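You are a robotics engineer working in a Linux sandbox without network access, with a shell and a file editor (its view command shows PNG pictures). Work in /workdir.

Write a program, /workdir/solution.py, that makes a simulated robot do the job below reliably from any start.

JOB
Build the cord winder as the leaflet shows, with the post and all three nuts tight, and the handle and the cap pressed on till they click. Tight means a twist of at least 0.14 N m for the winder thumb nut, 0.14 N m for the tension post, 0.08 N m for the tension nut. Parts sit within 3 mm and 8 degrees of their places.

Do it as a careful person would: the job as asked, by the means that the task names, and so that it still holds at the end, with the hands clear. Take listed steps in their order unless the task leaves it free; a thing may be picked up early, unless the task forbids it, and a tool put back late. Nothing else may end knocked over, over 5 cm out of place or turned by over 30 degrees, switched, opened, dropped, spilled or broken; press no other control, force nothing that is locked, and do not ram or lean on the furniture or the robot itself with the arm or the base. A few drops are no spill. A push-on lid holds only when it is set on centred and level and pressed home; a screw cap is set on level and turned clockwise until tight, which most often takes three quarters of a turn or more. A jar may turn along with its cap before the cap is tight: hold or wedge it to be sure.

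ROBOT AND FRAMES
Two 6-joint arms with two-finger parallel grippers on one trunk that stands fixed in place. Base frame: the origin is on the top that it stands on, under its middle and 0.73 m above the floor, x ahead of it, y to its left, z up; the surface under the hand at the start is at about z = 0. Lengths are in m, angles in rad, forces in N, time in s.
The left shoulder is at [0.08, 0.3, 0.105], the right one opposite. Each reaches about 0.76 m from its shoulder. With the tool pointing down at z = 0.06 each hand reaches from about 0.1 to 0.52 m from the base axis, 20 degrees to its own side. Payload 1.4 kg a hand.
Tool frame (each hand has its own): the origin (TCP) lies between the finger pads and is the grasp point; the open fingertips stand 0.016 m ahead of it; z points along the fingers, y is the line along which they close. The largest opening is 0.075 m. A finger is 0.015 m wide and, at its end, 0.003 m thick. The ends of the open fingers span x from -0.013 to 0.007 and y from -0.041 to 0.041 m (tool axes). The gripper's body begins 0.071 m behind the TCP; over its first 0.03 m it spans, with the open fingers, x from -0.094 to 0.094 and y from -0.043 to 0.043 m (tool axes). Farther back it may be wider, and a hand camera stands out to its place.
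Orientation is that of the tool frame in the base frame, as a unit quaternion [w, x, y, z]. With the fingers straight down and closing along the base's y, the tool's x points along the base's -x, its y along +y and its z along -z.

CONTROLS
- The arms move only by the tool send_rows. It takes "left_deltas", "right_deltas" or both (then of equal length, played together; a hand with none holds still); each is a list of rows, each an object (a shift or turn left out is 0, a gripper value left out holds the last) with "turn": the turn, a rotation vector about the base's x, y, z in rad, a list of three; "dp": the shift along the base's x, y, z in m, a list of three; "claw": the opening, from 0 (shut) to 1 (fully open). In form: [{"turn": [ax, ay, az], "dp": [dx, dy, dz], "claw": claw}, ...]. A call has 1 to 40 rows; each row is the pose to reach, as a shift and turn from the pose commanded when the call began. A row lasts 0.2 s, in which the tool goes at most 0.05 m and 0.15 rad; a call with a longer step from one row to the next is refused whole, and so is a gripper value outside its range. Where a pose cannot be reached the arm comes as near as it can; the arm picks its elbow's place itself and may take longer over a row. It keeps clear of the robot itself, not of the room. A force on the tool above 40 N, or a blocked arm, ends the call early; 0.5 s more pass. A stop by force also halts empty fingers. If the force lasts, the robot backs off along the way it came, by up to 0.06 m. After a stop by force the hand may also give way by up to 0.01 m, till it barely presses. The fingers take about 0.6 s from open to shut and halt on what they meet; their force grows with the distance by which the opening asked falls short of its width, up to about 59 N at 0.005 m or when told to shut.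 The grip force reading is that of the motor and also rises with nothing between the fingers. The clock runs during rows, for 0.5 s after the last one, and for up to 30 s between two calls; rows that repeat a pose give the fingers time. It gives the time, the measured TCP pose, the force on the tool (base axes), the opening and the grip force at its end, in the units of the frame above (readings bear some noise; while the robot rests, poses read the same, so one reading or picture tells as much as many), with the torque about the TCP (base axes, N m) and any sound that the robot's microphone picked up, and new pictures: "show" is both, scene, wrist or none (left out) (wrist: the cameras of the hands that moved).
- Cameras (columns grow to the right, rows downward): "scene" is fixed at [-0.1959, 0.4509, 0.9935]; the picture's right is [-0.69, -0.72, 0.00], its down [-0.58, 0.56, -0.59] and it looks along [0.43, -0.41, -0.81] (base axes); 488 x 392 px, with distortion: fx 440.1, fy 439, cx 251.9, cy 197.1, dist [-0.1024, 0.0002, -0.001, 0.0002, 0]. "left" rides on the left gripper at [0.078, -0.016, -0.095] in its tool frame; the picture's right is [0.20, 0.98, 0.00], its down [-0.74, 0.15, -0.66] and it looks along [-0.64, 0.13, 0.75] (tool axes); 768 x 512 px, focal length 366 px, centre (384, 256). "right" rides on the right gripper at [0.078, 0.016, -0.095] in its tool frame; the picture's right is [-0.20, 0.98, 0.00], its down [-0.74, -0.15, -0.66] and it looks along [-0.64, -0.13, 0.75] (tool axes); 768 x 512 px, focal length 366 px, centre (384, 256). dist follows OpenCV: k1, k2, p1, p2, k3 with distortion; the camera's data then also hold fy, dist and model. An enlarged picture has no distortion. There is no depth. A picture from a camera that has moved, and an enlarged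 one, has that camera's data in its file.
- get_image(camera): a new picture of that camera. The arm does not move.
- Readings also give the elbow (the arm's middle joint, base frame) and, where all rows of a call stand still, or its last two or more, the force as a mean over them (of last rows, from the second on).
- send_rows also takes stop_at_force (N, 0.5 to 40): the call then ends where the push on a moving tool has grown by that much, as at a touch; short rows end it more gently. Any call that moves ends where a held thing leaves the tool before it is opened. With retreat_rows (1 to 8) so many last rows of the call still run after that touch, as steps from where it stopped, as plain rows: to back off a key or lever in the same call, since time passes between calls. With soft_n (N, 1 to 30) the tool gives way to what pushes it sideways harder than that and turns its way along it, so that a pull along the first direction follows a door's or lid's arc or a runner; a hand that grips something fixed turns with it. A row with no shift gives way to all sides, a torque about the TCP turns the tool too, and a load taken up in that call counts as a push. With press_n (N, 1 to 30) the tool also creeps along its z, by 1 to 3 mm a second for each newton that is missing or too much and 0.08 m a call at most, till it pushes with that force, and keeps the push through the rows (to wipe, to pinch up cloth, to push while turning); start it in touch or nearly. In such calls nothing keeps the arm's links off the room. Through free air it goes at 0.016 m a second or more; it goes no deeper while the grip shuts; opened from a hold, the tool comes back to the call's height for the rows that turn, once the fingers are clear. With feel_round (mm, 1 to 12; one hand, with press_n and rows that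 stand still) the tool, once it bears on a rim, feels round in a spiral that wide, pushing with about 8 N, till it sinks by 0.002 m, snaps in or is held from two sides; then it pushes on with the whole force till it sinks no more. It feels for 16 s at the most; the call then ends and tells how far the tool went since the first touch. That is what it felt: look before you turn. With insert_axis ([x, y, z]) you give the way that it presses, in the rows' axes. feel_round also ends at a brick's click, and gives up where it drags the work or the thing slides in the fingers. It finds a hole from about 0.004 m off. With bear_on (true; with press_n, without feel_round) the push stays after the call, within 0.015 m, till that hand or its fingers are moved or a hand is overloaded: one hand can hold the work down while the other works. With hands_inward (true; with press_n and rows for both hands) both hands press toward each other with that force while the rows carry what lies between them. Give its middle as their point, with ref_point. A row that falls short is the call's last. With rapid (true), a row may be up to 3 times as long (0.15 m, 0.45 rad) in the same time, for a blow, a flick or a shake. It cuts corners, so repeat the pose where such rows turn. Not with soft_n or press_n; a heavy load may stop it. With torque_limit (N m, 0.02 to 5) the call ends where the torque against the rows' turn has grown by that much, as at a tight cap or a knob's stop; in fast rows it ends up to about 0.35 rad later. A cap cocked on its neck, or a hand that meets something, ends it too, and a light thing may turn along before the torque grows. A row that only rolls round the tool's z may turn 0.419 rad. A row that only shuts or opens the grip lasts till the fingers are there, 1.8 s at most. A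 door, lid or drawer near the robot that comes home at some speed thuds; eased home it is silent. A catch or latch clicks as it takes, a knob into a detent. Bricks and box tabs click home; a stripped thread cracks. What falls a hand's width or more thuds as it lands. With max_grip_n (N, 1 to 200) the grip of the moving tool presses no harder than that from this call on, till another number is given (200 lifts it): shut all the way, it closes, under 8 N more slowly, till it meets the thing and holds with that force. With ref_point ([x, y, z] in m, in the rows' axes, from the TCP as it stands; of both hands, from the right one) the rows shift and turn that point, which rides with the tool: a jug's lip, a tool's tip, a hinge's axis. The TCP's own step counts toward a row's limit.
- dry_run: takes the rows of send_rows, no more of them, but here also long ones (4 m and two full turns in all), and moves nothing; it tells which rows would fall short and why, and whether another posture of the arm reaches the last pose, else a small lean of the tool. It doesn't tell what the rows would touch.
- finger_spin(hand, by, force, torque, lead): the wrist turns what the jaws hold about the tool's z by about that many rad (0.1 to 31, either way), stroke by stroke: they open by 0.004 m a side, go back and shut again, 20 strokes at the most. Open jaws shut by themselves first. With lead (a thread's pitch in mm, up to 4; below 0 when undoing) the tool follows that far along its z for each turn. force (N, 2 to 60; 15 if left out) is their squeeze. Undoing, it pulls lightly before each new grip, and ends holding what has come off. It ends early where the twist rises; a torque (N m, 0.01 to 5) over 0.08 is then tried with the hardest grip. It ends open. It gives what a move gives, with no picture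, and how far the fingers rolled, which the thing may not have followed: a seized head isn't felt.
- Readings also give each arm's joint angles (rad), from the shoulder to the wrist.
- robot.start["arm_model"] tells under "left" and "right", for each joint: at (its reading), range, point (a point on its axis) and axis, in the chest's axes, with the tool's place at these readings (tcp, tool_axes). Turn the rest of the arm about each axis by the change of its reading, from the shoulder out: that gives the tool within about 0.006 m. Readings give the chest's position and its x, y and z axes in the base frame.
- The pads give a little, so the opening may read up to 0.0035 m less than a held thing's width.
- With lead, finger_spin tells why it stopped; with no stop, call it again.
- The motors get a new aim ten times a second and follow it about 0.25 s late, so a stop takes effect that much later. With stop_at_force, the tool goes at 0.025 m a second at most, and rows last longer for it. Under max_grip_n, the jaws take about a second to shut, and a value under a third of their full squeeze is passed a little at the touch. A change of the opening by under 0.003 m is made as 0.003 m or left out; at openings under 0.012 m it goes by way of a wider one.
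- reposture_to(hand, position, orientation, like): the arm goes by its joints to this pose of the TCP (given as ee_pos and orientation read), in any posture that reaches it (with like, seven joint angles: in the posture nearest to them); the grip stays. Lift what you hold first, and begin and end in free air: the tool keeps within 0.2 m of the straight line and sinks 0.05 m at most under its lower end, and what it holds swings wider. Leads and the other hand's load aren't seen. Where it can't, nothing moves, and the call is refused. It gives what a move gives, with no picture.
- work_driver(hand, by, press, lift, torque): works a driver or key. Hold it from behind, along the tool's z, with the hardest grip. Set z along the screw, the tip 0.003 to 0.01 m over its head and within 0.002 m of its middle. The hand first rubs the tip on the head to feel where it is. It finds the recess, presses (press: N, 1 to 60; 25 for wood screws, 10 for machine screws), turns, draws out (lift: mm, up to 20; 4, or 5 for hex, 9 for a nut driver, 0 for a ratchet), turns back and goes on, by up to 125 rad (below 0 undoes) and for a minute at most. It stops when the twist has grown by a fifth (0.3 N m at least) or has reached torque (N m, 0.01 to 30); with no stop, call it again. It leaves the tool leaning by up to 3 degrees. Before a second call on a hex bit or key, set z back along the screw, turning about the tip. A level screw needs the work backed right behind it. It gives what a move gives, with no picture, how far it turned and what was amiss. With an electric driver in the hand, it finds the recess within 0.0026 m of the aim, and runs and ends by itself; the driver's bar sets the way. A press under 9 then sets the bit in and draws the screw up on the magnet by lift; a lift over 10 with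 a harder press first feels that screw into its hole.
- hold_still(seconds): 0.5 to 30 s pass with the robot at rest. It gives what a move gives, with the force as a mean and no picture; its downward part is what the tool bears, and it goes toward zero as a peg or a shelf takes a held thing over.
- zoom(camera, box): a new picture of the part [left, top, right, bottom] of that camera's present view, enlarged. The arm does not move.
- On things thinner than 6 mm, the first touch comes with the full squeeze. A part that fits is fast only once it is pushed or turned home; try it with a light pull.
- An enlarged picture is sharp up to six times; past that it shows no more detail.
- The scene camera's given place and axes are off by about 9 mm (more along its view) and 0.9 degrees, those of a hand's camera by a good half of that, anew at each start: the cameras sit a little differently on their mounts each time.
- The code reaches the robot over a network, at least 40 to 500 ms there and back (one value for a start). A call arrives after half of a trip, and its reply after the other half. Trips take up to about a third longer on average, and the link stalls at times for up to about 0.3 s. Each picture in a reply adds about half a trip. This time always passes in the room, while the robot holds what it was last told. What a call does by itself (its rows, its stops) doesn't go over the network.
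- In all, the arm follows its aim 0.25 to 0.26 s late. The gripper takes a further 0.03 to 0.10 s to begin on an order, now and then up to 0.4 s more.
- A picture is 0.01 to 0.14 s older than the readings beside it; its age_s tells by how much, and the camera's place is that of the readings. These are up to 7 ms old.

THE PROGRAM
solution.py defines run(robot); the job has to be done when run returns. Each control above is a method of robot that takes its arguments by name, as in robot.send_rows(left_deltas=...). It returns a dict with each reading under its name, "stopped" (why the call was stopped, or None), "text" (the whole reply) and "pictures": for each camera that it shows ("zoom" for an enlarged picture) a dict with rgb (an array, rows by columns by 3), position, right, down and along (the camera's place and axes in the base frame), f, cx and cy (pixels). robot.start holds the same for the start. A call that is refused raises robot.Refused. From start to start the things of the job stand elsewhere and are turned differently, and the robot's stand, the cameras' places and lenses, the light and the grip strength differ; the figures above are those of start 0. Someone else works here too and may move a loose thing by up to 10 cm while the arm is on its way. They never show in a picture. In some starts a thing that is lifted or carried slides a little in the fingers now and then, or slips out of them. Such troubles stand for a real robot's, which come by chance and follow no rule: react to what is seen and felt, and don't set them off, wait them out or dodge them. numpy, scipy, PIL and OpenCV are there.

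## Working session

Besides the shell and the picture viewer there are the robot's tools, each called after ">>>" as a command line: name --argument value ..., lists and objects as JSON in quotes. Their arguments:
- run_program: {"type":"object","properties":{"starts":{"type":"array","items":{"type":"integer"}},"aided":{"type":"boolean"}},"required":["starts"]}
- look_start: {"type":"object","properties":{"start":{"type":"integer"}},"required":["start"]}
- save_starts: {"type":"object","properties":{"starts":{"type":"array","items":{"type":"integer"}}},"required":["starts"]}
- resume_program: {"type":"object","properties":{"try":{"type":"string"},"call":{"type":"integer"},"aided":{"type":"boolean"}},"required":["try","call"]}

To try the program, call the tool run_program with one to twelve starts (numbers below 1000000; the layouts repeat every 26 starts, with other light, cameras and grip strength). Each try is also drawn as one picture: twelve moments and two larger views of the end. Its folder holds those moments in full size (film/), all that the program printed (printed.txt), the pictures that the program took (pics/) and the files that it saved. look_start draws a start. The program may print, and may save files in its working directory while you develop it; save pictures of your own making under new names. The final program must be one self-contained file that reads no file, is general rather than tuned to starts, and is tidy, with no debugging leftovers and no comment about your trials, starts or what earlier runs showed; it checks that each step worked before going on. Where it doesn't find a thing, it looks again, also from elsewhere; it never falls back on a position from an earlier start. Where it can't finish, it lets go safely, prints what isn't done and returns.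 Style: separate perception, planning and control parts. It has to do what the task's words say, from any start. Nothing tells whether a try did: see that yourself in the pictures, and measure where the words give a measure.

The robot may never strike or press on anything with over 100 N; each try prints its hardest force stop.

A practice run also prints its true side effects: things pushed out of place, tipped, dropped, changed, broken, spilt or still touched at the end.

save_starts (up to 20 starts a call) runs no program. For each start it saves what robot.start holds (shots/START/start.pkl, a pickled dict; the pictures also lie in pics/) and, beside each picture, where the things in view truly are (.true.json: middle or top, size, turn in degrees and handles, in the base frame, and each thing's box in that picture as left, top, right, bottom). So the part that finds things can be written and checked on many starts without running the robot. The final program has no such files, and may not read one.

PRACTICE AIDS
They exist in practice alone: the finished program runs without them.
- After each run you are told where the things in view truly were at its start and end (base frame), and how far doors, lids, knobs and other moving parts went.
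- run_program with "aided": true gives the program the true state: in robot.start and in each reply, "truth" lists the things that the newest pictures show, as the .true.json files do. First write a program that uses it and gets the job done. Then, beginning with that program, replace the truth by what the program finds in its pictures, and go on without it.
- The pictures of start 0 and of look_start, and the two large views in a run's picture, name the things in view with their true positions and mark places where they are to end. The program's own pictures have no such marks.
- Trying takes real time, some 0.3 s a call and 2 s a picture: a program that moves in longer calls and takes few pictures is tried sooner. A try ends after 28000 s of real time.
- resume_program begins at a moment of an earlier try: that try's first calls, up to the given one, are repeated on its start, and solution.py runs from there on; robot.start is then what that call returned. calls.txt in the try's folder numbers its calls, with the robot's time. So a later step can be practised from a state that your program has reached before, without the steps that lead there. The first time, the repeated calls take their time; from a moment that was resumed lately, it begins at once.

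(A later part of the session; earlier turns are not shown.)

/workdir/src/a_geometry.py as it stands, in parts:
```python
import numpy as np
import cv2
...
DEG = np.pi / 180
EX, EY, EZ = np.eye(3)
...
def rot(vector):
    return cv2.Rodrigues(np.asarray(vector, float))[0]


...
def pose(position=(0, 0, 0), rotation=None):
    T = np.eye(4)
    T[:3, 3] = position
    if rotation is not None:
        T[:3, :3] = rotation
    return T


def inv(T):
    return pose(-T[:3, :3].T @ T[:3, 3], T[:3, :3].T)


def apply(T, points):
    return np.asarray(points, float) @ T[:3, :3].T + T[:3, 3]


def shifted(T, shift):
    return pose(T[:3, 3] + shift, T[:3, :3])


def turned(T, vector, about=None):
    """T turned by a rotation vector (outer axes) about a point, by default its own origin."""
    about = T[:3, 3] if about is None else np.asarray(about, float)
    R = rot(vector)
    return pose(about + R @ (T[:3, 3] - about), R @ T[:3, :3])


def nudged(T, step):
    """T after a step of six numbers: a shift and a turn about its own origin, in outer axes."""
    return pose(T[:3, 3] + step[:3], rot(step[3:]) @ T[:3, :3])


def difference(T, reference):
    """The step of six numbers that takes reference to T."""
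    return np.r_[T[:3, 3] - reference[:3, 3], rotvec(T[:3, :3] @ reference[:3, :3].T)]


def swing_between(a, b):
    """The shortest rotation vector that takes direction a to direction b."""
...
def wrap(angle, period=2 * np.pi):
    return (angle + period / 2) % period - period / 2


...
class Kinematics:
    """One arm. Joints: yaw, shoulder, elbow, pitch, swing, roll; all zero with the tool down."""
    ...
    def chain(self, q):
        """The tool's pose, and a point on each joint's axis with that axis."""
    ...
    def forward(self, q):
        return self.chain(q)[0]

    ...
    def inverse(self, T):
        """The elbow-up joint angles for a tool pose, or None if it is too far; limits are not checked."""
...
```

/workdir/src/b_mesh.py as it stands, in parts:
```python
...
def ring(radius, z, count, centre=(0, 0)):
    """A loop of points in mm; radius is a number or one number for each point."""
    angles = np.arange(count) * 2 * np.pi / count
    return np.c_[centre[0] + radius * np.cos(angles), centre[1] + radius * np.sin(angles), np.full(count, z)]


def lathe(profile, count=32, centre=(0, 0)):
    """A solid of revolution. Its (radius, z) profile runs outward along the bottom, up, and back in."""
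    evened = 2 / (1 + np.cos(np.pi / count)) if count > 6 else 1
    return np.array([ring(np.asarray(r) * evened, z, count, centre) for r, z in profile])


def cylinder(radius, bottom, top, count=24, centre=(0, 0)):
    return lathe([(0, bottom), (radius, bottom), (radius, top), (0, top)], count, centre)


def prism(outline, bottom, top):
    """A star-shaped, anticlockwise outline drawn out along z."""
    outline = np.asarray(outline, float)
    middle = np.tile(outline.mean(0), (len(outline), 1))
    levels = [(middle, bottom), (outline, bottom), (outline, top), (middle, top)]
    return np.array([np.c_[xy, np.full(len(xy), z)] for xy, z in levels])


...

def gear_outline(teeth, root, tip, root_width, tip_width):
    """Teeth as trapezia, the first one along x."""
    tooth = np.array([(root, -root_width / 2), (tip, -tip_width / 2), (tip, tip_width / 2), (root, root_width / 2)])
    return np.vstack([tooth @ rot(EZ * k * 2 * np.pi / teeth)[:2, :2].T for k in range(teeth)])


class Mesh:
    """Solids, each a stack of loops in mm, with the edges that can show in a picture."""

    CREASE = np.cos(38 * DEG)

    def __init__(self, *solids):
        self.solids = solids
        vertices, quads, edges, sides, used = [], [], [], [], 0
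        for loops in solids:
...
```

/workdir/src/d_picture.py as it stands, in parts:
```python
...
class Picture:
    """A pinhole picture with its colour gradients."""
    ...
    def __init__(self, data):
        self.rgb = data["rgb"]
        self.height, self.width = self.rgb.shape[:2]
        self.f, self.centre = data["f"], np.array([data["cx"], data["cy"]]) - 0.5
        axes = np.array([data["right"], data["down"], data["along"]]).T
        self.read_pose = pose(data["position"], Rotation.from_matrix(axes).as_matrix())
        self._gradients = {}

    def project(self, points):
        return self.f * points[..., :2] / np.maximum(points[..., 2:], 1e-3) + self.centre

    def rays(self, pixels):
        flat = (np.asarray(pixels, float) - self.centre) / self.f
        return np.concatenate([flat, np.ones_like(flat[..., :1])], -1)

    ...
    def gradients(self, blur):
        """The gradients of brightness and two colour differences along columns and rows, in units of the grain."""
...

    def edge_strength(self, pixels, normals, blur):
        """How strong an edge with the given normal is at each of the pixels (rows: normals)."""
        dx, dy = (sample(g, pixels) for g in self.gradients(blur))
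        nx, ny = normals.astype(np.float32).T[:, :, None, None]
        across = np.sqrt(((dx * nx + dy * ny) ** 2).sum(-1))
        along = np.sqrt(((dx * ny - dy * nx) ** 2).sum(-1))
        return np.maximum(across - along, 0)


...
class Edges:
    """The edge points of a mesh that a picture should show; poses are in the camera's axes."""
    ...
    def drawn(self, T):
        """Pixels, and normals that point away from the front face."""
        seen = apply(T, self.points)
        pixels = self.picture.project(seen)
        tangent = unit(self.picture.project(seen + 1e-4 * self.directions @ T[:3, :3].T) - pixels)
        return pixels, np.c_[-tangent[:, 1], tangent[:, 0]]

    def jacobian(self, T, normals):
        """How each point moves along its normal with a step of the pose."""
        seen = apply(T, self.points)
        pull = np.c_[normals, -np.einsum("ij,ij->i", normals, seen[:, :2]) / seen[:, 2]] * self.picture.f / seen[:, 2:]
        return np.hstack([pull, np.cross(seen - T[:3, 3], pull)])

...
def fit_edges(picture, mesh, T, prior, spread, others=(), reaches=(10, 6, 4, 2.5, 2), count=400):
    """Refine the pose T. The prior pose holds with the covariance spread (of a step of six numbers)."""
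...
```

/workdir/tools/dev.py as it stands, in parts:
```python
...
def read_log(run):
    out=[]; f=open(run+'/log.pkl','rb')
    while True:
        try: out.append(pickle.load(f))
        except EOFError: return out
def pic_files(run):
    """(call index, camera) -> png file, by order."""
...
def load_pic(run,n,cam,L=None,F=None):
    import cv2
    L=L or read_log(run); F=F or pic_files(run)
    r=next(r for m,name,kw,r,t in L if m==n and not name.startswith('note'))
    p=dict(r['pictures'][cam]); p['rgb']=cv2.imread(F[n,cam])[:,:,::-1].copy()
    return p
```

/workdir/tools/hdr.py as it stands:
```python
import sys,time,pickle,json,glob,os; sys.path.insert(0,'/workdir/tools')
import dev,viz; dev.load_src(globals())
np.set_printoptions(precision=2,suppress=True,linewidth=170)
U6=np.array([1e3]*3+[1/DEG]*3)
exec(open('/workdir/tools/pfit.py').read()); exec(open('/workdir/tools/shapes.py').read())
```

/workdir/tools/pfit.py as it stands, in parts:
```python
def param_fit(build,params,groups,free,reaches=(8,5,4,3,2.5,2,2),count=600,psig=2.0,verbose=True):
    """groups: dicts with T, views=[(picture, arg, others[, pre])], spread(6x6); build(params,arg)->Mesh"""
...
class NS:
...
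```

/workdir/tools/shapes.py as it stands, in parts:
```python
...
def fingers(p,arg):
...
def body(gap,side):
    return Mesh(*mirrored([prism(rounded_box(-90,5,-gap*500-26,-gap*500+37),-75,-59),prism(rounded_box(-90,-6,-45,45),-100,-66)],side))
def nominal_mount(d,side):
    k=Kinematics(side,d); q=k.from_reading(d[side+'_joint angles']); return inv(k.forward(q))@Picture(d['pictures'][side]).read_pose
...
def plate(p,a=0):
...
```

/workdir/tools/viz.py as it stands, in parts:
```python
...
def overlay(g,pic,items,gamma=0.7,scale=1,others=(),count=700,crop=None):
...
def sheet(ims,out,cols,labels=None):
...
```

```bash
cd /workdir; cat > tools/calib0.py <<'E'
exec(open('/workdir/tools/hdr.py').read())
from scipy.optimize import least_squares
p,G=pickle.load(open('v/plate1.pkl','rb')); fp,TT=pickle.load(open('v/fingers2.pkl','rb'))
M0,out=pickle.load(open('v/e2.pkl','rb')); Q={n:q for n,qc,q,C in out}; QC={n:qc for n,qc,q,C in out}
run='/workdir/runs/005_start0'; L=dev.read_log(run); F=dev.pic_files(run); k=Kinematics('right',L[0][3])
s=1/1.0135; p2={a:(14+(b-14)*s if a in('wh','cs','ct','is_','it','rs','rt') else b*s) for a,b in p.items()}; p2['h']=14
pickle.dump(p2,open('v/plate2.pkl','wb'))
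if not os.path.exists('v/calobs.pkl'):
    m=plate(p2); occ=[(fingers(fp,(.075,'right')),TT),(body(.075,'right'),TT)]; obs=[]; G=dict(G); W=pickle.load(open('v/plateW.pkl','rb'))
    for n in range(2,156):
        pic=Picture(dev.load_pic(run,n,'right',L,F)); T=G.get(n,inv(pic.read_pose)@W); T=pose(T[:3,3]*s,T[:3,:3])
        f=fit_edges(pic,m,T,T,np.diag([.05]*3+[.2]*3)**2,occ,reaches=(12,8,5,3,2,2,2),count=900); obs.append((n,f.pose,f.information,f.support,pic.read_pose))
    pickle.dump(obs,open('v/calobs.pkl','wb'))
obs=pickle.load(open('v/calobs.pkl','rb'))
def grav(q):
    T,P,A=k.chain(q); pts=[((P[1]+P[2])/2,1.3,1),((P[2]+P[3])/2,1.0,2),(P[4],.45,3),(apply(T,[-.044,0,-.14]),.35,4),(apply(T,[-.04,0,-.08]),.55,5)]
    return np.array([sum(np.cross(c-P[j],[0,0,-9.81*m])@A[j] for c,m,l in pts if l>=j) for j in range(6)])
prev=None; S={}
for n in sorted(Q):
    S[n]=np.tanh((QC[n]-Q[n])/.003)
def model(x,n,use):
    q=Q[n]; g=grav(q)
    qq=q+x[9:15]+use[0]*x[15:21]*g+use[1]*x[21:27]*np.tanh(g/.05)+use[2]*x[27:33]*S[n]+use[3]*x[33:39]*q+use[5]*(x[46:52]*np.sin(q)+x[52:58]*(np.cos(q)-1))
    return nudged(np.eye(4),use[4]*x[40:46])@k.forward(qq)@inv(TT)@nudged(np.eye(4),x[3:9])
def res(x,use,sel,raw=False):
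    W=pose([x[0],x[1],0],rot(EZ*x[2])); R=[]
    for n,T,I,su,C in sel:
        Cm=model(x,n,use); Ct=W@inv(pose(T[:3,3]*(1+x[39]),T[:3,:3]))
        R.append(difference(Ct@TT,Cm@TT))
    R=np.array(R)
    return R if raw else np.r_[(R/([.0005]*3+[.002]*3)).ravel(),x[3:]/.1]
sel=[o for o in obs if o[0]>110 and o[3]>.7]; print(len(sel))
x0=np.zeros(58); x0[:3]=.28,-.118,-np.pi/2
R=res(x0,[0]*6,sel,True)*U6; print('raw',R.mean(0),R.std(0))
for use in ([0,0,0,0,0,0],[1,0,0,0,0,0],[1,1,0,0,0,0],[1,0,1,0,0,0],[1,0,0,1,0,0],[1,0,0,0,1,0],[1,1,1,1,1,0]):
    x=least_squares(res,x0,args=(use,sel),loss='soft_l1',x_scale=.01,max_nfev=15).x; R=res(x,use,sel,True)*U6
    print(use,'rms',R.std(0),'W',x[:3]*[1e3,1e3,1/DEG],'scale %.4f'%x[39],'\n   mount',x[3:9]*U6,'off',x[9:15]/DEG)
    for u,nm,a in zip(use,('comp','bl_g','bl_dir','gain'),(15,21,27,33)):
        if u: print('   ',nm,x[a:a+6]/DEG)
    if use[4]: print('    base',x[40:46]*U6)
    if use==[1,0,0,0,0,0]: pickle.dump(x,open('v/x.pkl','wb')); xs=x
for j in range(6):
    print('joint',j,end=' ')
    for o in obs[1+18*j:19+18*j]:
        W=pose([xs[0],xs[1],0],rot(EZ*xs[2])); Tt=W@inv(pose(o[1][:3,3]*(1+xs[39]),o[1][:3,:3]))@inv(inv(TT)@nudged(np.eye(4),xs[3:9]))
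        qt=k.inverse(Tt); print('(%d %.0f %.1f)'%(round((QC[o[0]]-QC[2])[j]*1e3),(Q[o[0]]-QC[2])[j]*1e3,(qt-Q[o[0]])[j]*1e3),end='')
    print()
E
python3 tools/calib0.py
```

```text
44
raw [-0.61  5.18 -1.08 -0.93 -0.81 -3.43] [2.1  3.1  1.42 0.74 0.77 0.26]
[0, 0, 0, 0, 0, 0] rms [0.72 0.92 1.12 0.32 0.19 0.2 ] W [ 295.95 -146.39  -94.79] scale 0.0065 
   mount [ 3.87 -2.07 -4.85 -0.55 -1.24  1.  ] off [-4.85  0.28  0.24 -0.18 -1.66 -1.63]
[1, 0, 0, 0, 0, 0] rms [0.77 0.85 1.08 0.26 0.18 0.2 ] W [ 287.64 -137.5   -92.4 ] scale 0.0030 
   mount [ 4.11 -2.51 -3.65 -0.55 -1.29  1.01] off [-2.36 -0.65  1.1  -0.22 -1.71 -1.67]
    comp [-0.    0.1  -0.12  0.65  0.91  4.7 ]
[1, 1, 0, 0, 0, 0] rms [0.78 0.84 1.07 0.26 0.17 0.2 ] W [ 281.75 -129.46  -90.33] scale 0.0028 
   mount [ 4.16 -2.53 -3.65 -0.53 -1.29  1.01] off [-0.32 -0.31  0.51 -0.25 -1.72 -1.64]
    comp [-0.    0.1  -0.1   0.5   2.09  0.02]
    bl_g [-0.   -0.31  0.51  0.06 -0.16  0.56]
[1, 0, 1, 0, 0, 0] rms [0.66 0.47 1.04 0.26 0.17 0.13] W [ 284.43 -132.73  -91.34] scale -0.0004 
   mount [ 4.13 -2.58 -2.96 -0.54 -1.33  1.05] off [-1.22 -0.67  1.26 -0.29 -1.7  -1.72]
    comp [-0.    0.11 -0.14  0.64  0.6  -0.91]
    bl_dir [-0.19 -0.09 -0.05 -0.02 -0.08 -0.07]
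[1, 0, 0, 1, 0, 0] rms [0.75 0.9  1.05 0.27 0.17 0.17] W [ 281.8  -127.56  -89.96] scale 0.0031 
   mount [ 4.04 -2.42 -3.77 -0.56 -1.26  0.97] off [ 0.09 -0.09 -0.04 -0.19 -1.67 -1.59]
    comp [ 0.    0.04  0.08  0.3   0.14 -0.  ]
    gain [-0.18  0.02 -0.21 -0.02 -0.29 -0.06]
[1, 0, 0, 0, 1, 0] rms [0.68 0.74 0.73 0.19 0.16 0.21] W [ 277.84 -122.65  -90.02] scale -0.0014 
   mount [ 3.99 -2.27 -3.13 -0.67 -1.39  1.09] off [ 0.03 -0.17  0.33  0.22 -1.05 -1.77]
    comp [0.   0.06 0.06 0.46 1.23 0.04]
    base [ 2.15  4.63 -4.22 -0.07 -1.02  0.08]
[1, 1, 1, 1, 1, 0] rms [0.55 0.45 0.68 0.19 0.14 0.12] W [ 278.46 -124.82  -90.79] scale -0.0043 
   mount [ 3.94 -3.18 -1.78 -0.65 -1.4   1.14] off [-0.25  0.14  0.77 -0.76 -1.04 -1.82]
    comp [-0.    0.03 -0.04  0.9   1.1   0.01]
    bl_g [0.   0.14 0.77 0.09 0.03 0.2 ]
    bl_dir [-0.17 -0.05 -0.03 -0.01 -0.06 -0.08]
    gain [-0.15  0.04 -0.05  0.67  0.11  0.02]
    base [ 0.94  4.23  1.14 -0.03 -1.06 -0.21]
joint 0 (-36 -32 -41.6)(-30 -27 -48.1)(-24 -27 -47.2)(-18 -25 -47.5)(-12 -20 -48.1)(-6 -14 -48.0)(0 -8 -48.2)(6 -5 -47.6)(12 6 -47.6)(18 10 -49.6)(12 9 -46.3)(6 4 -41.8)(0 3 -41.2)(-6 -4 -40.0)(-12 -9 -41.6)(-18 -16 -42.9)(-24 -22 -42.0)(0 -8 -48.6)
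joint 1 (-36 -27 -7.5)(-30 -26 -7.8)(-24 -26 -7.9)(-18 -24 -9.6)(-12 -19 -8.6)(-6 -15 -8.9)(0 -10 -10.0)(6 -5 -8.6)(12 2 -11.6)(18 7 -9.5)(12 8 -8.3)(6 7 -7.2)(0 8 -8.2)(-6 5 -8.7)(-12 2 -6.9)(-18 -9 -7.0)(-24 -12 -8.2)(0 -10 -9.4)
joint 2 (-36 -24 10.3)(-30 -23 8.4)(-24 -23 7.9)(-18 -22 7.4)(-12 -14 12.6)(-6 -12 11.9)(0 -5 9.5)(6 -2 9.0)(12 6 9.3)(18 12 10.6)(12 11 11.5)(6 11 10.7)(0 7 11.0)(-6 4 10.2)(-12 -3 12.5)(-18 -11 10.2)(-24 -15 10.3)(0 -8 10.3)
joint 3 (-84 -72 1.8)(-70 -70 0.6)(-56 -63 0.7)(-42 -47 -0.3)(-28 -31 -0.6)(-14 -24 -0.5)(0 -5 -1.3)(14 13 -2.7)(28 23 -4.3)(42 39 -3.4)(28 35 -0.7)(14 24 -2.4)(0 10 -1.2)(-14 -4 -0.8)(-28 -22 -0.7)(-42 -39 5.9)(-56 -47 1.0)(0 -10 -6.0)
joint 4 (-84 -78 -24.6)(-70 -74 -27.8)(-56 -62 -29.3)(-42 -52 -28.7)(-28 -41 -29.1)(-14 -20 -29.7)(0 -11 -29.1)(14 4 -29.3)(28 21 -37.1)(42 34 -31.7)(28 33 -30.0)(14 19 -27.7)(0 6 -27.3)(-14 -3 -26.1)(-28 -24 -26.0)(-42 -34 -26.1)(-56 -50 -25.4)(0 -8 -29.3)
joint 5 (-84 -80 -25.8)(-70 -74 -28.0)(-56 -64 -29.6)(-42 -52 -29.0)(-28 -37 -28.9)(-14 -29 -27.9)(0 -9 -29.4)(14 5 -30.4)(28 21 -32.5)(42 29 -28.4)(28 28 -27.7)(14 19 -24.7)(0 7 -26.0)(-14 -12 -23.9)(-28 -23 -26.1)(-42 -35 -26.8)(-56 -52 -23.3)(0 -10 -28.6)
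```

```bash
cd /workdir; python3 - <<'E'
import re
s=open('src/b_mesh.py').read()
a=s.index('def gear_outline'); b=s.index('class Mesh')
s=s[:a]+'''def gear_outline(teeth, pitch_radius):
    """Teeth given by their half widths at three radii, the first tooth along x."""
    flank = np.array([(pitch_radius + rise, half) for rise, half in TOOTH])
    tooth = np.vstack([flank * [1, -1], flank[::-1]])
    return np.vstack([tooth @ rot(EZ * k * 2 * np.pi / teeth)[:2, :2].T for k in range(teeth)])


'''+s[b:]
open('src/b_mesh.py','w').write(s)
s=open('src/d_picture.py').read()
s=s.replace('''        self._gradients = {}

''','''        self._gradients, self._maps = {}, None

    def window(self, middle, half_width, scale):
        """A square cut-out, rescaled; what lies outside the picture repeats its border."""
        part = copy.copy(self)
        side = int(2 * half_width * scale) + 1
        corner = np.asarray(middle) - half_width
        source = self.rgb if scale > 0.7 else cv2.GaussianBlur(self.rgb, (0, 0), 0.4 / scale)
        part.rgb = cv2.warpAffine(source, np.c_[np.eye(2), -corner] * scale, (side, side), borderMode=cv2.BORDER_REPLICATE)
        part.height = part.width = side
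        part.f, part.centre = self.f * scale, (self.centre - corner) * scale
        part._gradients, part._maps = {}, None
        return part

''')
s=s.replace('''    def edge_strength(''','''    def edge_maps(self):
        """For eight directions of the normal, how surely each pixel lies on such an edge."""
        if self._maps is None:
            dx, dy = self.gradients(1.0)
            xx, xy, yy = (dx * dx).sum(-1), (dx * dy).sum(-1), (dy * dy).sum(-1)
            sure = (xx + yy) / (xx + yy + 25) / (xx + yy + 1e-6)
            self._maps = [sure * np.maximum((xx - yy) * np.float32(np.cos(a)) + 2 * xy * np.float32(np.sin(a)), 0) ** 2
                          / (xx + yy + 1e-6) for a in np.arange(8) * np.pi / 4]
        return self._maps

    def edge_strength(''')
s+='''

def slide_search(picture, mesh, T, radius, others=(), count=160):
    """Slide the mesh's edges over the picture by up to radius pixels. Gives the best score and its pose."""
    edges = Edges(picture, mesh, T, others, count)
    if len(edges) < 12:
        return 0.0, T
    pixels, normals = edges.drawn(T)
    bins = np.round(np.arctan2(normals[:, 1], normals[:, 0]) * 8 / np.pi).astype(int) % 8
    maps, side = picture.edge_maps(), 2 * radius + 1
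    score = np.zeros((side, side), np.float32)
    for (u, v), k in zip(np.round(pixels).astype(int) - radius, bins):
        patch = maps[k][max(v, 0):v + side, max(u, 0):u + side]
        score[max(-v, 0):, max(-u, 0):][:patch.shape[0], :patch.shape[1]] += patch
    _, best, _, place = cv2.minMaxLoc(score)
    middle = apply(T, mesh.centre)
    aim = picture.rays(picture.project(middle) + np.array(place) - radius)
    return best / len(edges), turned(T, swing_between(middle, aim), about=np.zeros(3))
'''
open('src/d_picture.py','w').write(s)
s=open('src/a_geometry.py').read().replace('import numpy as np','import copy\nimport numpy as np',1); open('src/a_geometry.py','w').write(s)
E
cat >> tools/shapes.py <<'E'
def teeth(g,n,r):
    global TOOTH
    TOOTH=[(g.t0,g.w0),(0,g.w1),(g.t2,g.w2)]; return gear_outline(n,r)
TP=dict(t0=-3.2,w0=2.3,w1=1.8,t2=2,w2=.8)
def tube(ri,ro,z0,z1,n=32): return lathe([(ri,z0),(ro,z0),(ro,z1),(ri,z1)],n)
def hexr(af,n=36): return af/2/np.cos(wrap(np.arange(n)*2*np.pi/n,np.pi/3))
def rings(prof,n=36,centre=(0,0)): return np.array([ring(r,z,n,centre) for r,z in prof])
def stadium(x0,x1,r,n=9):
    a=np.linspace(-np.pi/2,np.pi/2,n); return np.vstack([np.c_[x1+r*np.cos(a),r*np.sin(a)],[[x0,r],[x0,-r]]])
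def swap(L): return L[...,[2,1,0]][:,::-1]
SH={
'idler':(dict(TP,h=10,rh=10,H=20,rb=5.2),'H',lambda g:[prism(teeth(g,20,25),0,g.h),tube(g.rb,g.rh,g.h-.5,g.H)]),
'crank':(dict(TP,h=10,rh=12,H=38,rb=5.2,za=32,wa=9,xa=50,rp=3,Hp=62),'Hp',lambda g:[prism(teeth(g,28,35),0,g.h),tube(g.rb,g.rh,g.h-.5,g.H),prism(stadium(7,g.xa,g.wa),g.za,g.H-.01),cylinder(g.rp,g.H-1,g.Hp,16,(g.xa,0))]),
'pinion':(dict(TP,h=10,rc=11,hc=12,af=16,hh=18,rt=7.5,H=70,rb=5.2),'H',lambda g:[prism(teeth(g,12,15),0,g.h),cylinder(g.rc,g.h-.5,g.hc),lathe([(0,g.h),(g.af/1.732,g.h),(g.af/1.732,g.hh),(0,g.hh)],6),tube(g.rb,g.rt,g.h,g.H,24)]),
'dflange':(dict(R=28,h=5,rh=13.5,H=12,af=16.5),'R',lambda g:[rings([(hexr(g.af),0),(g.R,0),(g.R,g.h),(g.rh,g.h),(g.rh,g.H),(hexr(g.af),g.H)])]),
'core':(dict(R=16.8,ri=14.3,H=44),'H',lambda g:[tube(g.ri,g.R,0,g.H)]),
'tflange':(dict(R=28,h=7,rh=13.5,H=12,rb=7.8),'R H rh',lambda g:[lathe([(g.rb,0),(g.rh,0),(g.rh,g.h),(g.R,g.h),(g.R,g.H),(g.rb,g.H)],40)]),
'nut':(dict(R=11.8,h=4,rh=7,H=14,rb=3.2),'H rh R',lambda g:[lathe([(g.rb,0),(g.rh,0),(g.rh,g.h),(g.R,g.h),(g.R,g.H),(g.rb,g.H)])]),
'tnut':(dict(R=9.8,h=4,rh=6,H=13,rb=3.2),'H rh R',lambda g:[lathe([(g.rb,0),(g.rh,0),(g.rh,g.h),(g.R,g.h),(g.R,g.H),(g.rb,g.H)])]),
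'cap':(dict(R=9,h=9.7,rt=7.7,H=11),'R',lambda g:[lathe([(0,0),(g.R,0),(g.R,g.h),(g.rt,g.H),(0,g.H)])]),
'disc1':(dict(R=14,t=.6,rf=8.5,H=4.5,rb=3.3),'R',lambda g:[lathe([(g.rb,g.H-1),(g.rf,g.H-1),(g.R,0),(g.R,g.t),(g.rf,g.H),(g.rb,g.H)])]),
'disc2':(dict(R=14,t=.6,rf=8.5,H=4.5,rb=3.3,zf=1),'R H',lambda g:[lathe([(g.rb,0),(g.rf,0),(g.R,g.H-g.t),(g.R,g.H),(g.rf,g.zf),(g.rb,g.zf)])]),
'post':(dict(r0=2.9,z1=7,R=8.8,z2=37,r2=7,z3=43,r3=2.9,H=70),'H',lambda g:[lathe([(0,0),(g.r0,0),(g.r0,g.z1),(g.R,g.z1),(g.R,g.z2),(g.r2,g.z2),(g.r2,g.z3),(g.r3,g.z3),(g.r3,g.H),(0,g.H)],24)]),
'guide':(dict(t=4,w=9,z0=12,zc=48,re=5),'z0',lambda g:[swap(prism(stadium(g.z0,g.zc,g.w),-g.t,g.t)),swap(cylinder(g.re,-g.t-.3,g.t+.3,16,(g.zc,0)))]),
}
E
cat > tools/parts0.py <<'E'
exec(open('/workdir/tools/hdr.py').read())
run='/workdir/runs/006_start0'; L=dev.read_log(run); F=dev.pic_files(run)
fp,TT=pickle.load(open('v/fingers2.pkl','rb'))
occ={'right':[(fingers(fp,(.075,'right')),TT),(body(.075,'right'),TT)]}
TL=inv(nominal_mount(L[0][3] if False else pickle.load(open('shots/0/start.pkl','rb')),'left'))@nudged(np.eye(4),np.array([-2.89,3.86,3.39,-.23,-.87,-.44])/U6)
occ['left']=[(fingers(fp,(.075,'left')),TL),(body(.075,'left'),TL)]
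def up(x,y,z,yaw): return pose([x,y,z],rot(EZ*yaw*DEG))
PW={'idler':up(.113,.041,0,-129),'crank':up(.36,.375,0,93)@pose([-.011,0,0]),'pinion':up(.378,-.035,0,163),'dflange':up(.37,-.268,0,-70),'core':up(.147,-.445,0,0),'tflange':up(.295,-.6,0,0),'nut':up(.236,-.456,.012,0),'tnut':up(.19,-.183,0,0),'cap':up(.297,.078,0,0),'disc1':up(.254,-.345,.017,0),'disc2':up(.254,-.41,.021,0),'guide':up(.37,-.472,.013,-90),'post':up(.192,-.563,.009,0)@pose([0,0,0],rot(EY*np.pi/2))@pose([0,0,-.035])}
sides={n:kw['camera'] for n,name,kw,r,t in L if name=='zoom'}
ims=[];lab=[]; res=pickle.load(open('v/parts.pkl','rb')) if os.path.exists('v/parts.pkl') else {}
for name in sys.argv[1].split(','):
    p,fixed,b=SH[name]; build=lambda p,a=0:Mesh(*b(NS(p))); m=build(p); groups=[]
    yaws={'idler':np.arange(0,18,3),'crank':np.arange(-9,10,3),'pinion':np.arange(0,60,5),'dflange':np.arange(0,60,8),'post':np.arange(0,360,6)}.get(name,[0])
    for n,nm,kw,r,t in L:
        if nm=='note:part' and kw['name']==name:
            pic=Picture(dev.load_pic(run,n,'zoom',L,F)); o=occ[sides[n]]; T0=inv(pic.read_pose)@PW[name]; c=apply(T0,m.centre); sz=pic.f*m.size/c[2]
            w=pic.window(pic.project(c),sz+.022*pic.f/c[2],45/sz); cands=[]
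            for y in yaws:
                for sc in(.96,1,1.04):
                    T=inv(pic.read_pose)@turned(PW[name],EZ*y*DEG,apply(PW[name],m.centre) if name=='post' else None); T=shifted(T,c*(sc-1))
                    cands.append(slide_search(w,m,T,int(.018*w.f/c[2]),o))
            cands.sort(key=lambda c:-c[0]); sp=np.diag([.005]*3+[.05]*3)**2
            f=max((fit_edges(pic,m,T,T,sp,o,reaches=(14,10,6,4,3)) for s,T in cands[:3]),key=lambda f:f.support)
            if f.visible>.45: groups.append(dict(T=f.pose,prior=f.pose,views=[(pic,0,o)],spread=sp,n=n))
    print(name); p=param_fit(build,p,groups,[k for k in p if k not in fixed.split()],reaches=(10,8,6,5,4,3,3,2,2),count=900,psig=1.5)
    res[name]=p
    for g in groups[:3]:
        pic,_,o=g['views'][0]; ims.append(viz.overlay(globals(),pic,[(build(p),g['T'])],others=o,crop=330,count=450)); lab.append(name)
pickle.dump(res,open('v/parts.pkl','wb')); viz.sheet(ims,'v/a.png',5,lab)
E
cat > tools/stiff.py <<'E'
exec(open('/workdir/tools/hdr.py').read())
M0,out=pickle.load(open('v/e2.pkl','rb')); L=dev.read_log('runs/005_start0'); k=Kinematics('right',L[0][3]); R={n:r for n,name,kw,r,t in L if name=='send_rows'}
E=np.array([qc-q for n,qc,q,C in out]); Tq=np.array([k.jacobian(q).T@np.r_[R[n]['right_contact_force'],R[n]['right_moment']] for n,qc,q,C in out])
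for j in range(6): a=np.polyfit(E[:,j],Tq[:,j],1); print(j,a,np.std(Tq[:,j]-np.polyval(a,E[:,j])).round(3),np.std(Tq[:,j]).round(3))
E
python3 tools/stiff.py; rm -f v/a.png; python3 tools/parts0.py idler,crank,pinion,dflange,core,tflange
```

```text
0 [-13.58  -0.02] 0.145 0.154
1 [9.25 0.01] 0.185 0.195
2 [-41.13   0.04] 0.366 0.456
3 [-5.07 -0.01] 0.295 0.296
4 [-3.63 -0.01] 0.098 0.1
5 [-1.07  0.  ] 0.047 0.048
idler
t0=-3.23 w0=2.36 w1=2.05 t2=2.87 w2=0.65 h=9.88 rh=10.31 rb=5.47
support [0.83 0.85 0.78]
crank
t0=-3.63 w0=2.42 w1=1.88 t2=2.32 w2=0.71 h=9.45 rh=12.77 H=37.78(±0.3) rb=5.22 za=31.26(±0.7) wa=9.24 xa=50.55(±0.7) rp=3.04
support [0.2  0.52 0.15 0.64]
pinion
t0=-3.61 w0=2.41 w1=1.86 t2=2.28 w2=0.64 h=9.57 rc=11.08 hc=13.25 af=15.76 hh=19.09 rt=7.59 rb=5.34
support [0.73 0.78 0.7 ]
dflange
h=4.80 rh=14.03 H=10.97 af=17.28
support [0.74 0.74]
core
R=17.37 ri=14.75
support [0.84]
tflange
h=6.98 rb=7.93
support [0.91 0.95 0.94]
```

View /workdir/v/a.png

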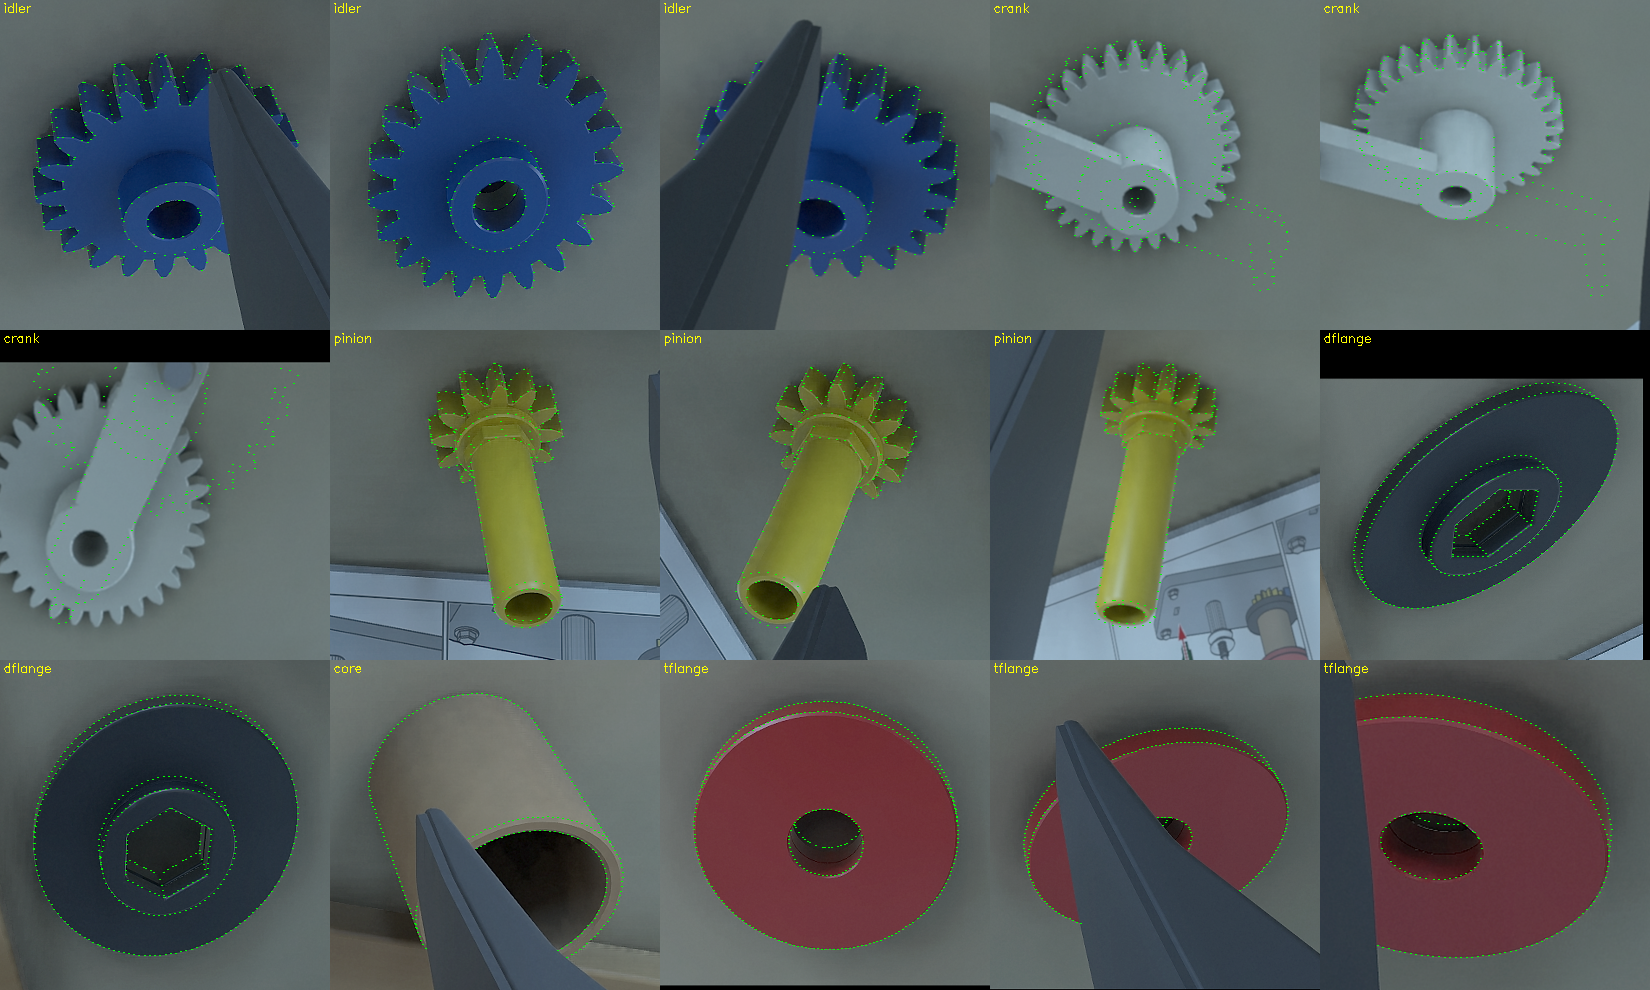

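```bash
cd /workdir && ls -la . src tools exp v && wc -l src/*.py tools/*.py exp/*.py
```

```text
.:
total 52
drwxr-xr-x 10 agent agent 4096 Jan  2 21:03 .
drwxr-xr-x 22 root  root  4096 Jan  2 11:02 ..
drwxr-xr-x  2 agent agent 4096 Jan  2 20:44 exp
drwxr-xr-x  2 agent agent 4096 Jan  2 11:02 pics
drwxr-xr-x  7 agent agent 4096 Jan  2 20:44 runs
drwxr-xr-x 15 agent agent 4096 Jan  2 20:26 shots
-rw-r--r--  1 agent agent 5093 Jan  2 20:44 solution.py
drwxr-xr-x  2 agent agent 4096 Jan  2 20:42 src
drwxr-xr-x  3 agent agent 4096 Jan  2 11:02 start0
drwxr-xr-x  3 agent agent 4096 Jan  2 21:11 tools
drwxr-xr-x  2 agent agent 4096 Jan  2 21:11 v

exp:
total 20
drwxr-xr-x  2 agent agent 4096 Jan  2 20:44 .
drwxr-xr-x 10 agent agent 4096 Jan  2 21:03 ..
-rw-r--r--  1 agent agent  781 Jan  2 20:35 e2.py
-rw-r--r--  1 agent agent 3672 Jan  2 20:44 e3.py
-rw-r--r--  1 agent agent 1337 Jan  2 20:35 raw.py

src:
total 36
drwxr-xr-x  2 agent agent 4096 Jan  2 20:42 .
drwxr-xr-x 10 agent agent 4096 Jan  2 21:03 ..
-rw-r--r--  1 agent agent 5320 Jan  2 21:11 a_geometry.py
-rw-r--r--  1 agent agent 5814 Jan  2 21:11 b_mesh.py
-rw-r--r--  1 agent agent 8810 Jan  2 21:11 d_picture.py

tools:
total 92
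drwxr-xr-x  3 agent agent 4096 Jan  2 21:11 .
drwxr-xr-x 10 agent agent 4096 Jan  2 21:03 ..
drwxr-xr-x  2 agent agent 4096 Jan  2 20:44 __pycache__
-rw-r--r--  1 agent agent 1221 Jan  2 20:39 an2.py
-rw-r--r--  1 agent agent 3147 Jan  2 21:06 calib0.py
-rw-r--r--  1 agent agent 2039 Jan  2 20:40 dev.py
-rw-r--r--  1 agent agent  359 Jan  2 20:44 fake.py
-rw-r--r--  1 agent agent 2624 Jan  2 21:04 fingers0.py
-rw-r--r--  1 agent agent 2777 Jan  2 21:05 fingers1.py
-rw-r--r--  1 agent agent 1322 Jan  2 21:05 fingers2.py
-rw-r--r--  1 agent agent  296 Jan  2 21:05 hdr.py
-rw-r--r--  1 agent agent  827 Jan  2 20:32 kin0.py
-rw-r--r--  1 agent agent  863 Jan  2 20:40 mont.py
-rw-r--r--  1 agent agent 2653 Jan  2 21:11 parts0.py
-rw-r--r--  1 agent agent 2537 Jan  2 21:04 pfit.py
-rw-r--r--  1 agent agent 1807 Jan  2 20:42 plate0.py
-rw-r--r--  1 agent agent  969 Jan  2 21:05 plate1.py
-rw-r--r--  1 agent agent 4263 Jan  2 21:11 shapes.py
-rw-r--r--  1 agent agent  628 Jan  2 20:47 sheets.py
-rw-r--r--  1 agent agent  484 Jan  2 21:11 stiff.py
-rwxr-xr-x  1 agent agent  162 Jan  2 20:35 useexp.sh
-rw-r--r--  1 agent agent 1511 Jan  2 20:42 viz.py

v:
total 2732
drwxr-xr-x  2 agent agent    4096 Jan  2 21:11 .
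drwxr-xr-x 10 agent agent    4096 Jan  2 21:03 ..
-rw-r--r--  1 agent agent 1795791 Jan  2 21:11 a.png
-rw-r--r--  1 agent agent  786876 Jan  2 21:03 b.png
-rw-r--r--  1 agent agent  102278 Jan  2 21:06 calobs.pkl
-rw-r--r--  1 agent agent   54954 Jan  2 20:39 e2.pkl
-rw-r--r--  1 agent agent     608 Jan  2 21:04 fingers.pkl
-rw-r--r--  1 agent agent     710 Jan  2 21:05 fingers1.pkl
-rw-r--r--  1 agent agent     710 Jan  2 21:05 fingers2.pkl
-rw-r--r--  1 agent agent    1138 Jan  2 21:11 parts.pkl
-rw-r--r--  1 agent agent    8349 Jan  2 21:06 plate1.pkl
-rw-r--r--  1 agent agent     772 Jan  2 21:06 plate2.pkl
-rw-r--r--  1 agent agent     278 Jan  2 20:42 plateW.pkl
-rw-r--r--  1 agent agent     615 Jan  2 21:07 x.pkl
  154 src/a_geometry.py
  111 src/b_mesh.py
  171 src/d_picture.py
   23 tools/an2.py
   47 tools/calib0.py
   44 tools/dev.py
    9 tools/fake.py
   36 tools/fingers0.py
   37 tools/fingers1.py
   17 tools/fingers2.py
    5 tools/hdr.py
   18 tools/kin0.py
   19 tools/mont.py
   29 tools/parts0.py
   41 tools/pfit.py
   22 tools/plate0.py
   14 tools/plate1.py
   49 tools/shapes.py
   13 tools/sheets.py
    4 tools/stiff.py
   30 tools/viz.py
   18 exp/e2.py
   52 exp/e3.py
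   25 exp/raw.py
  988 total
```

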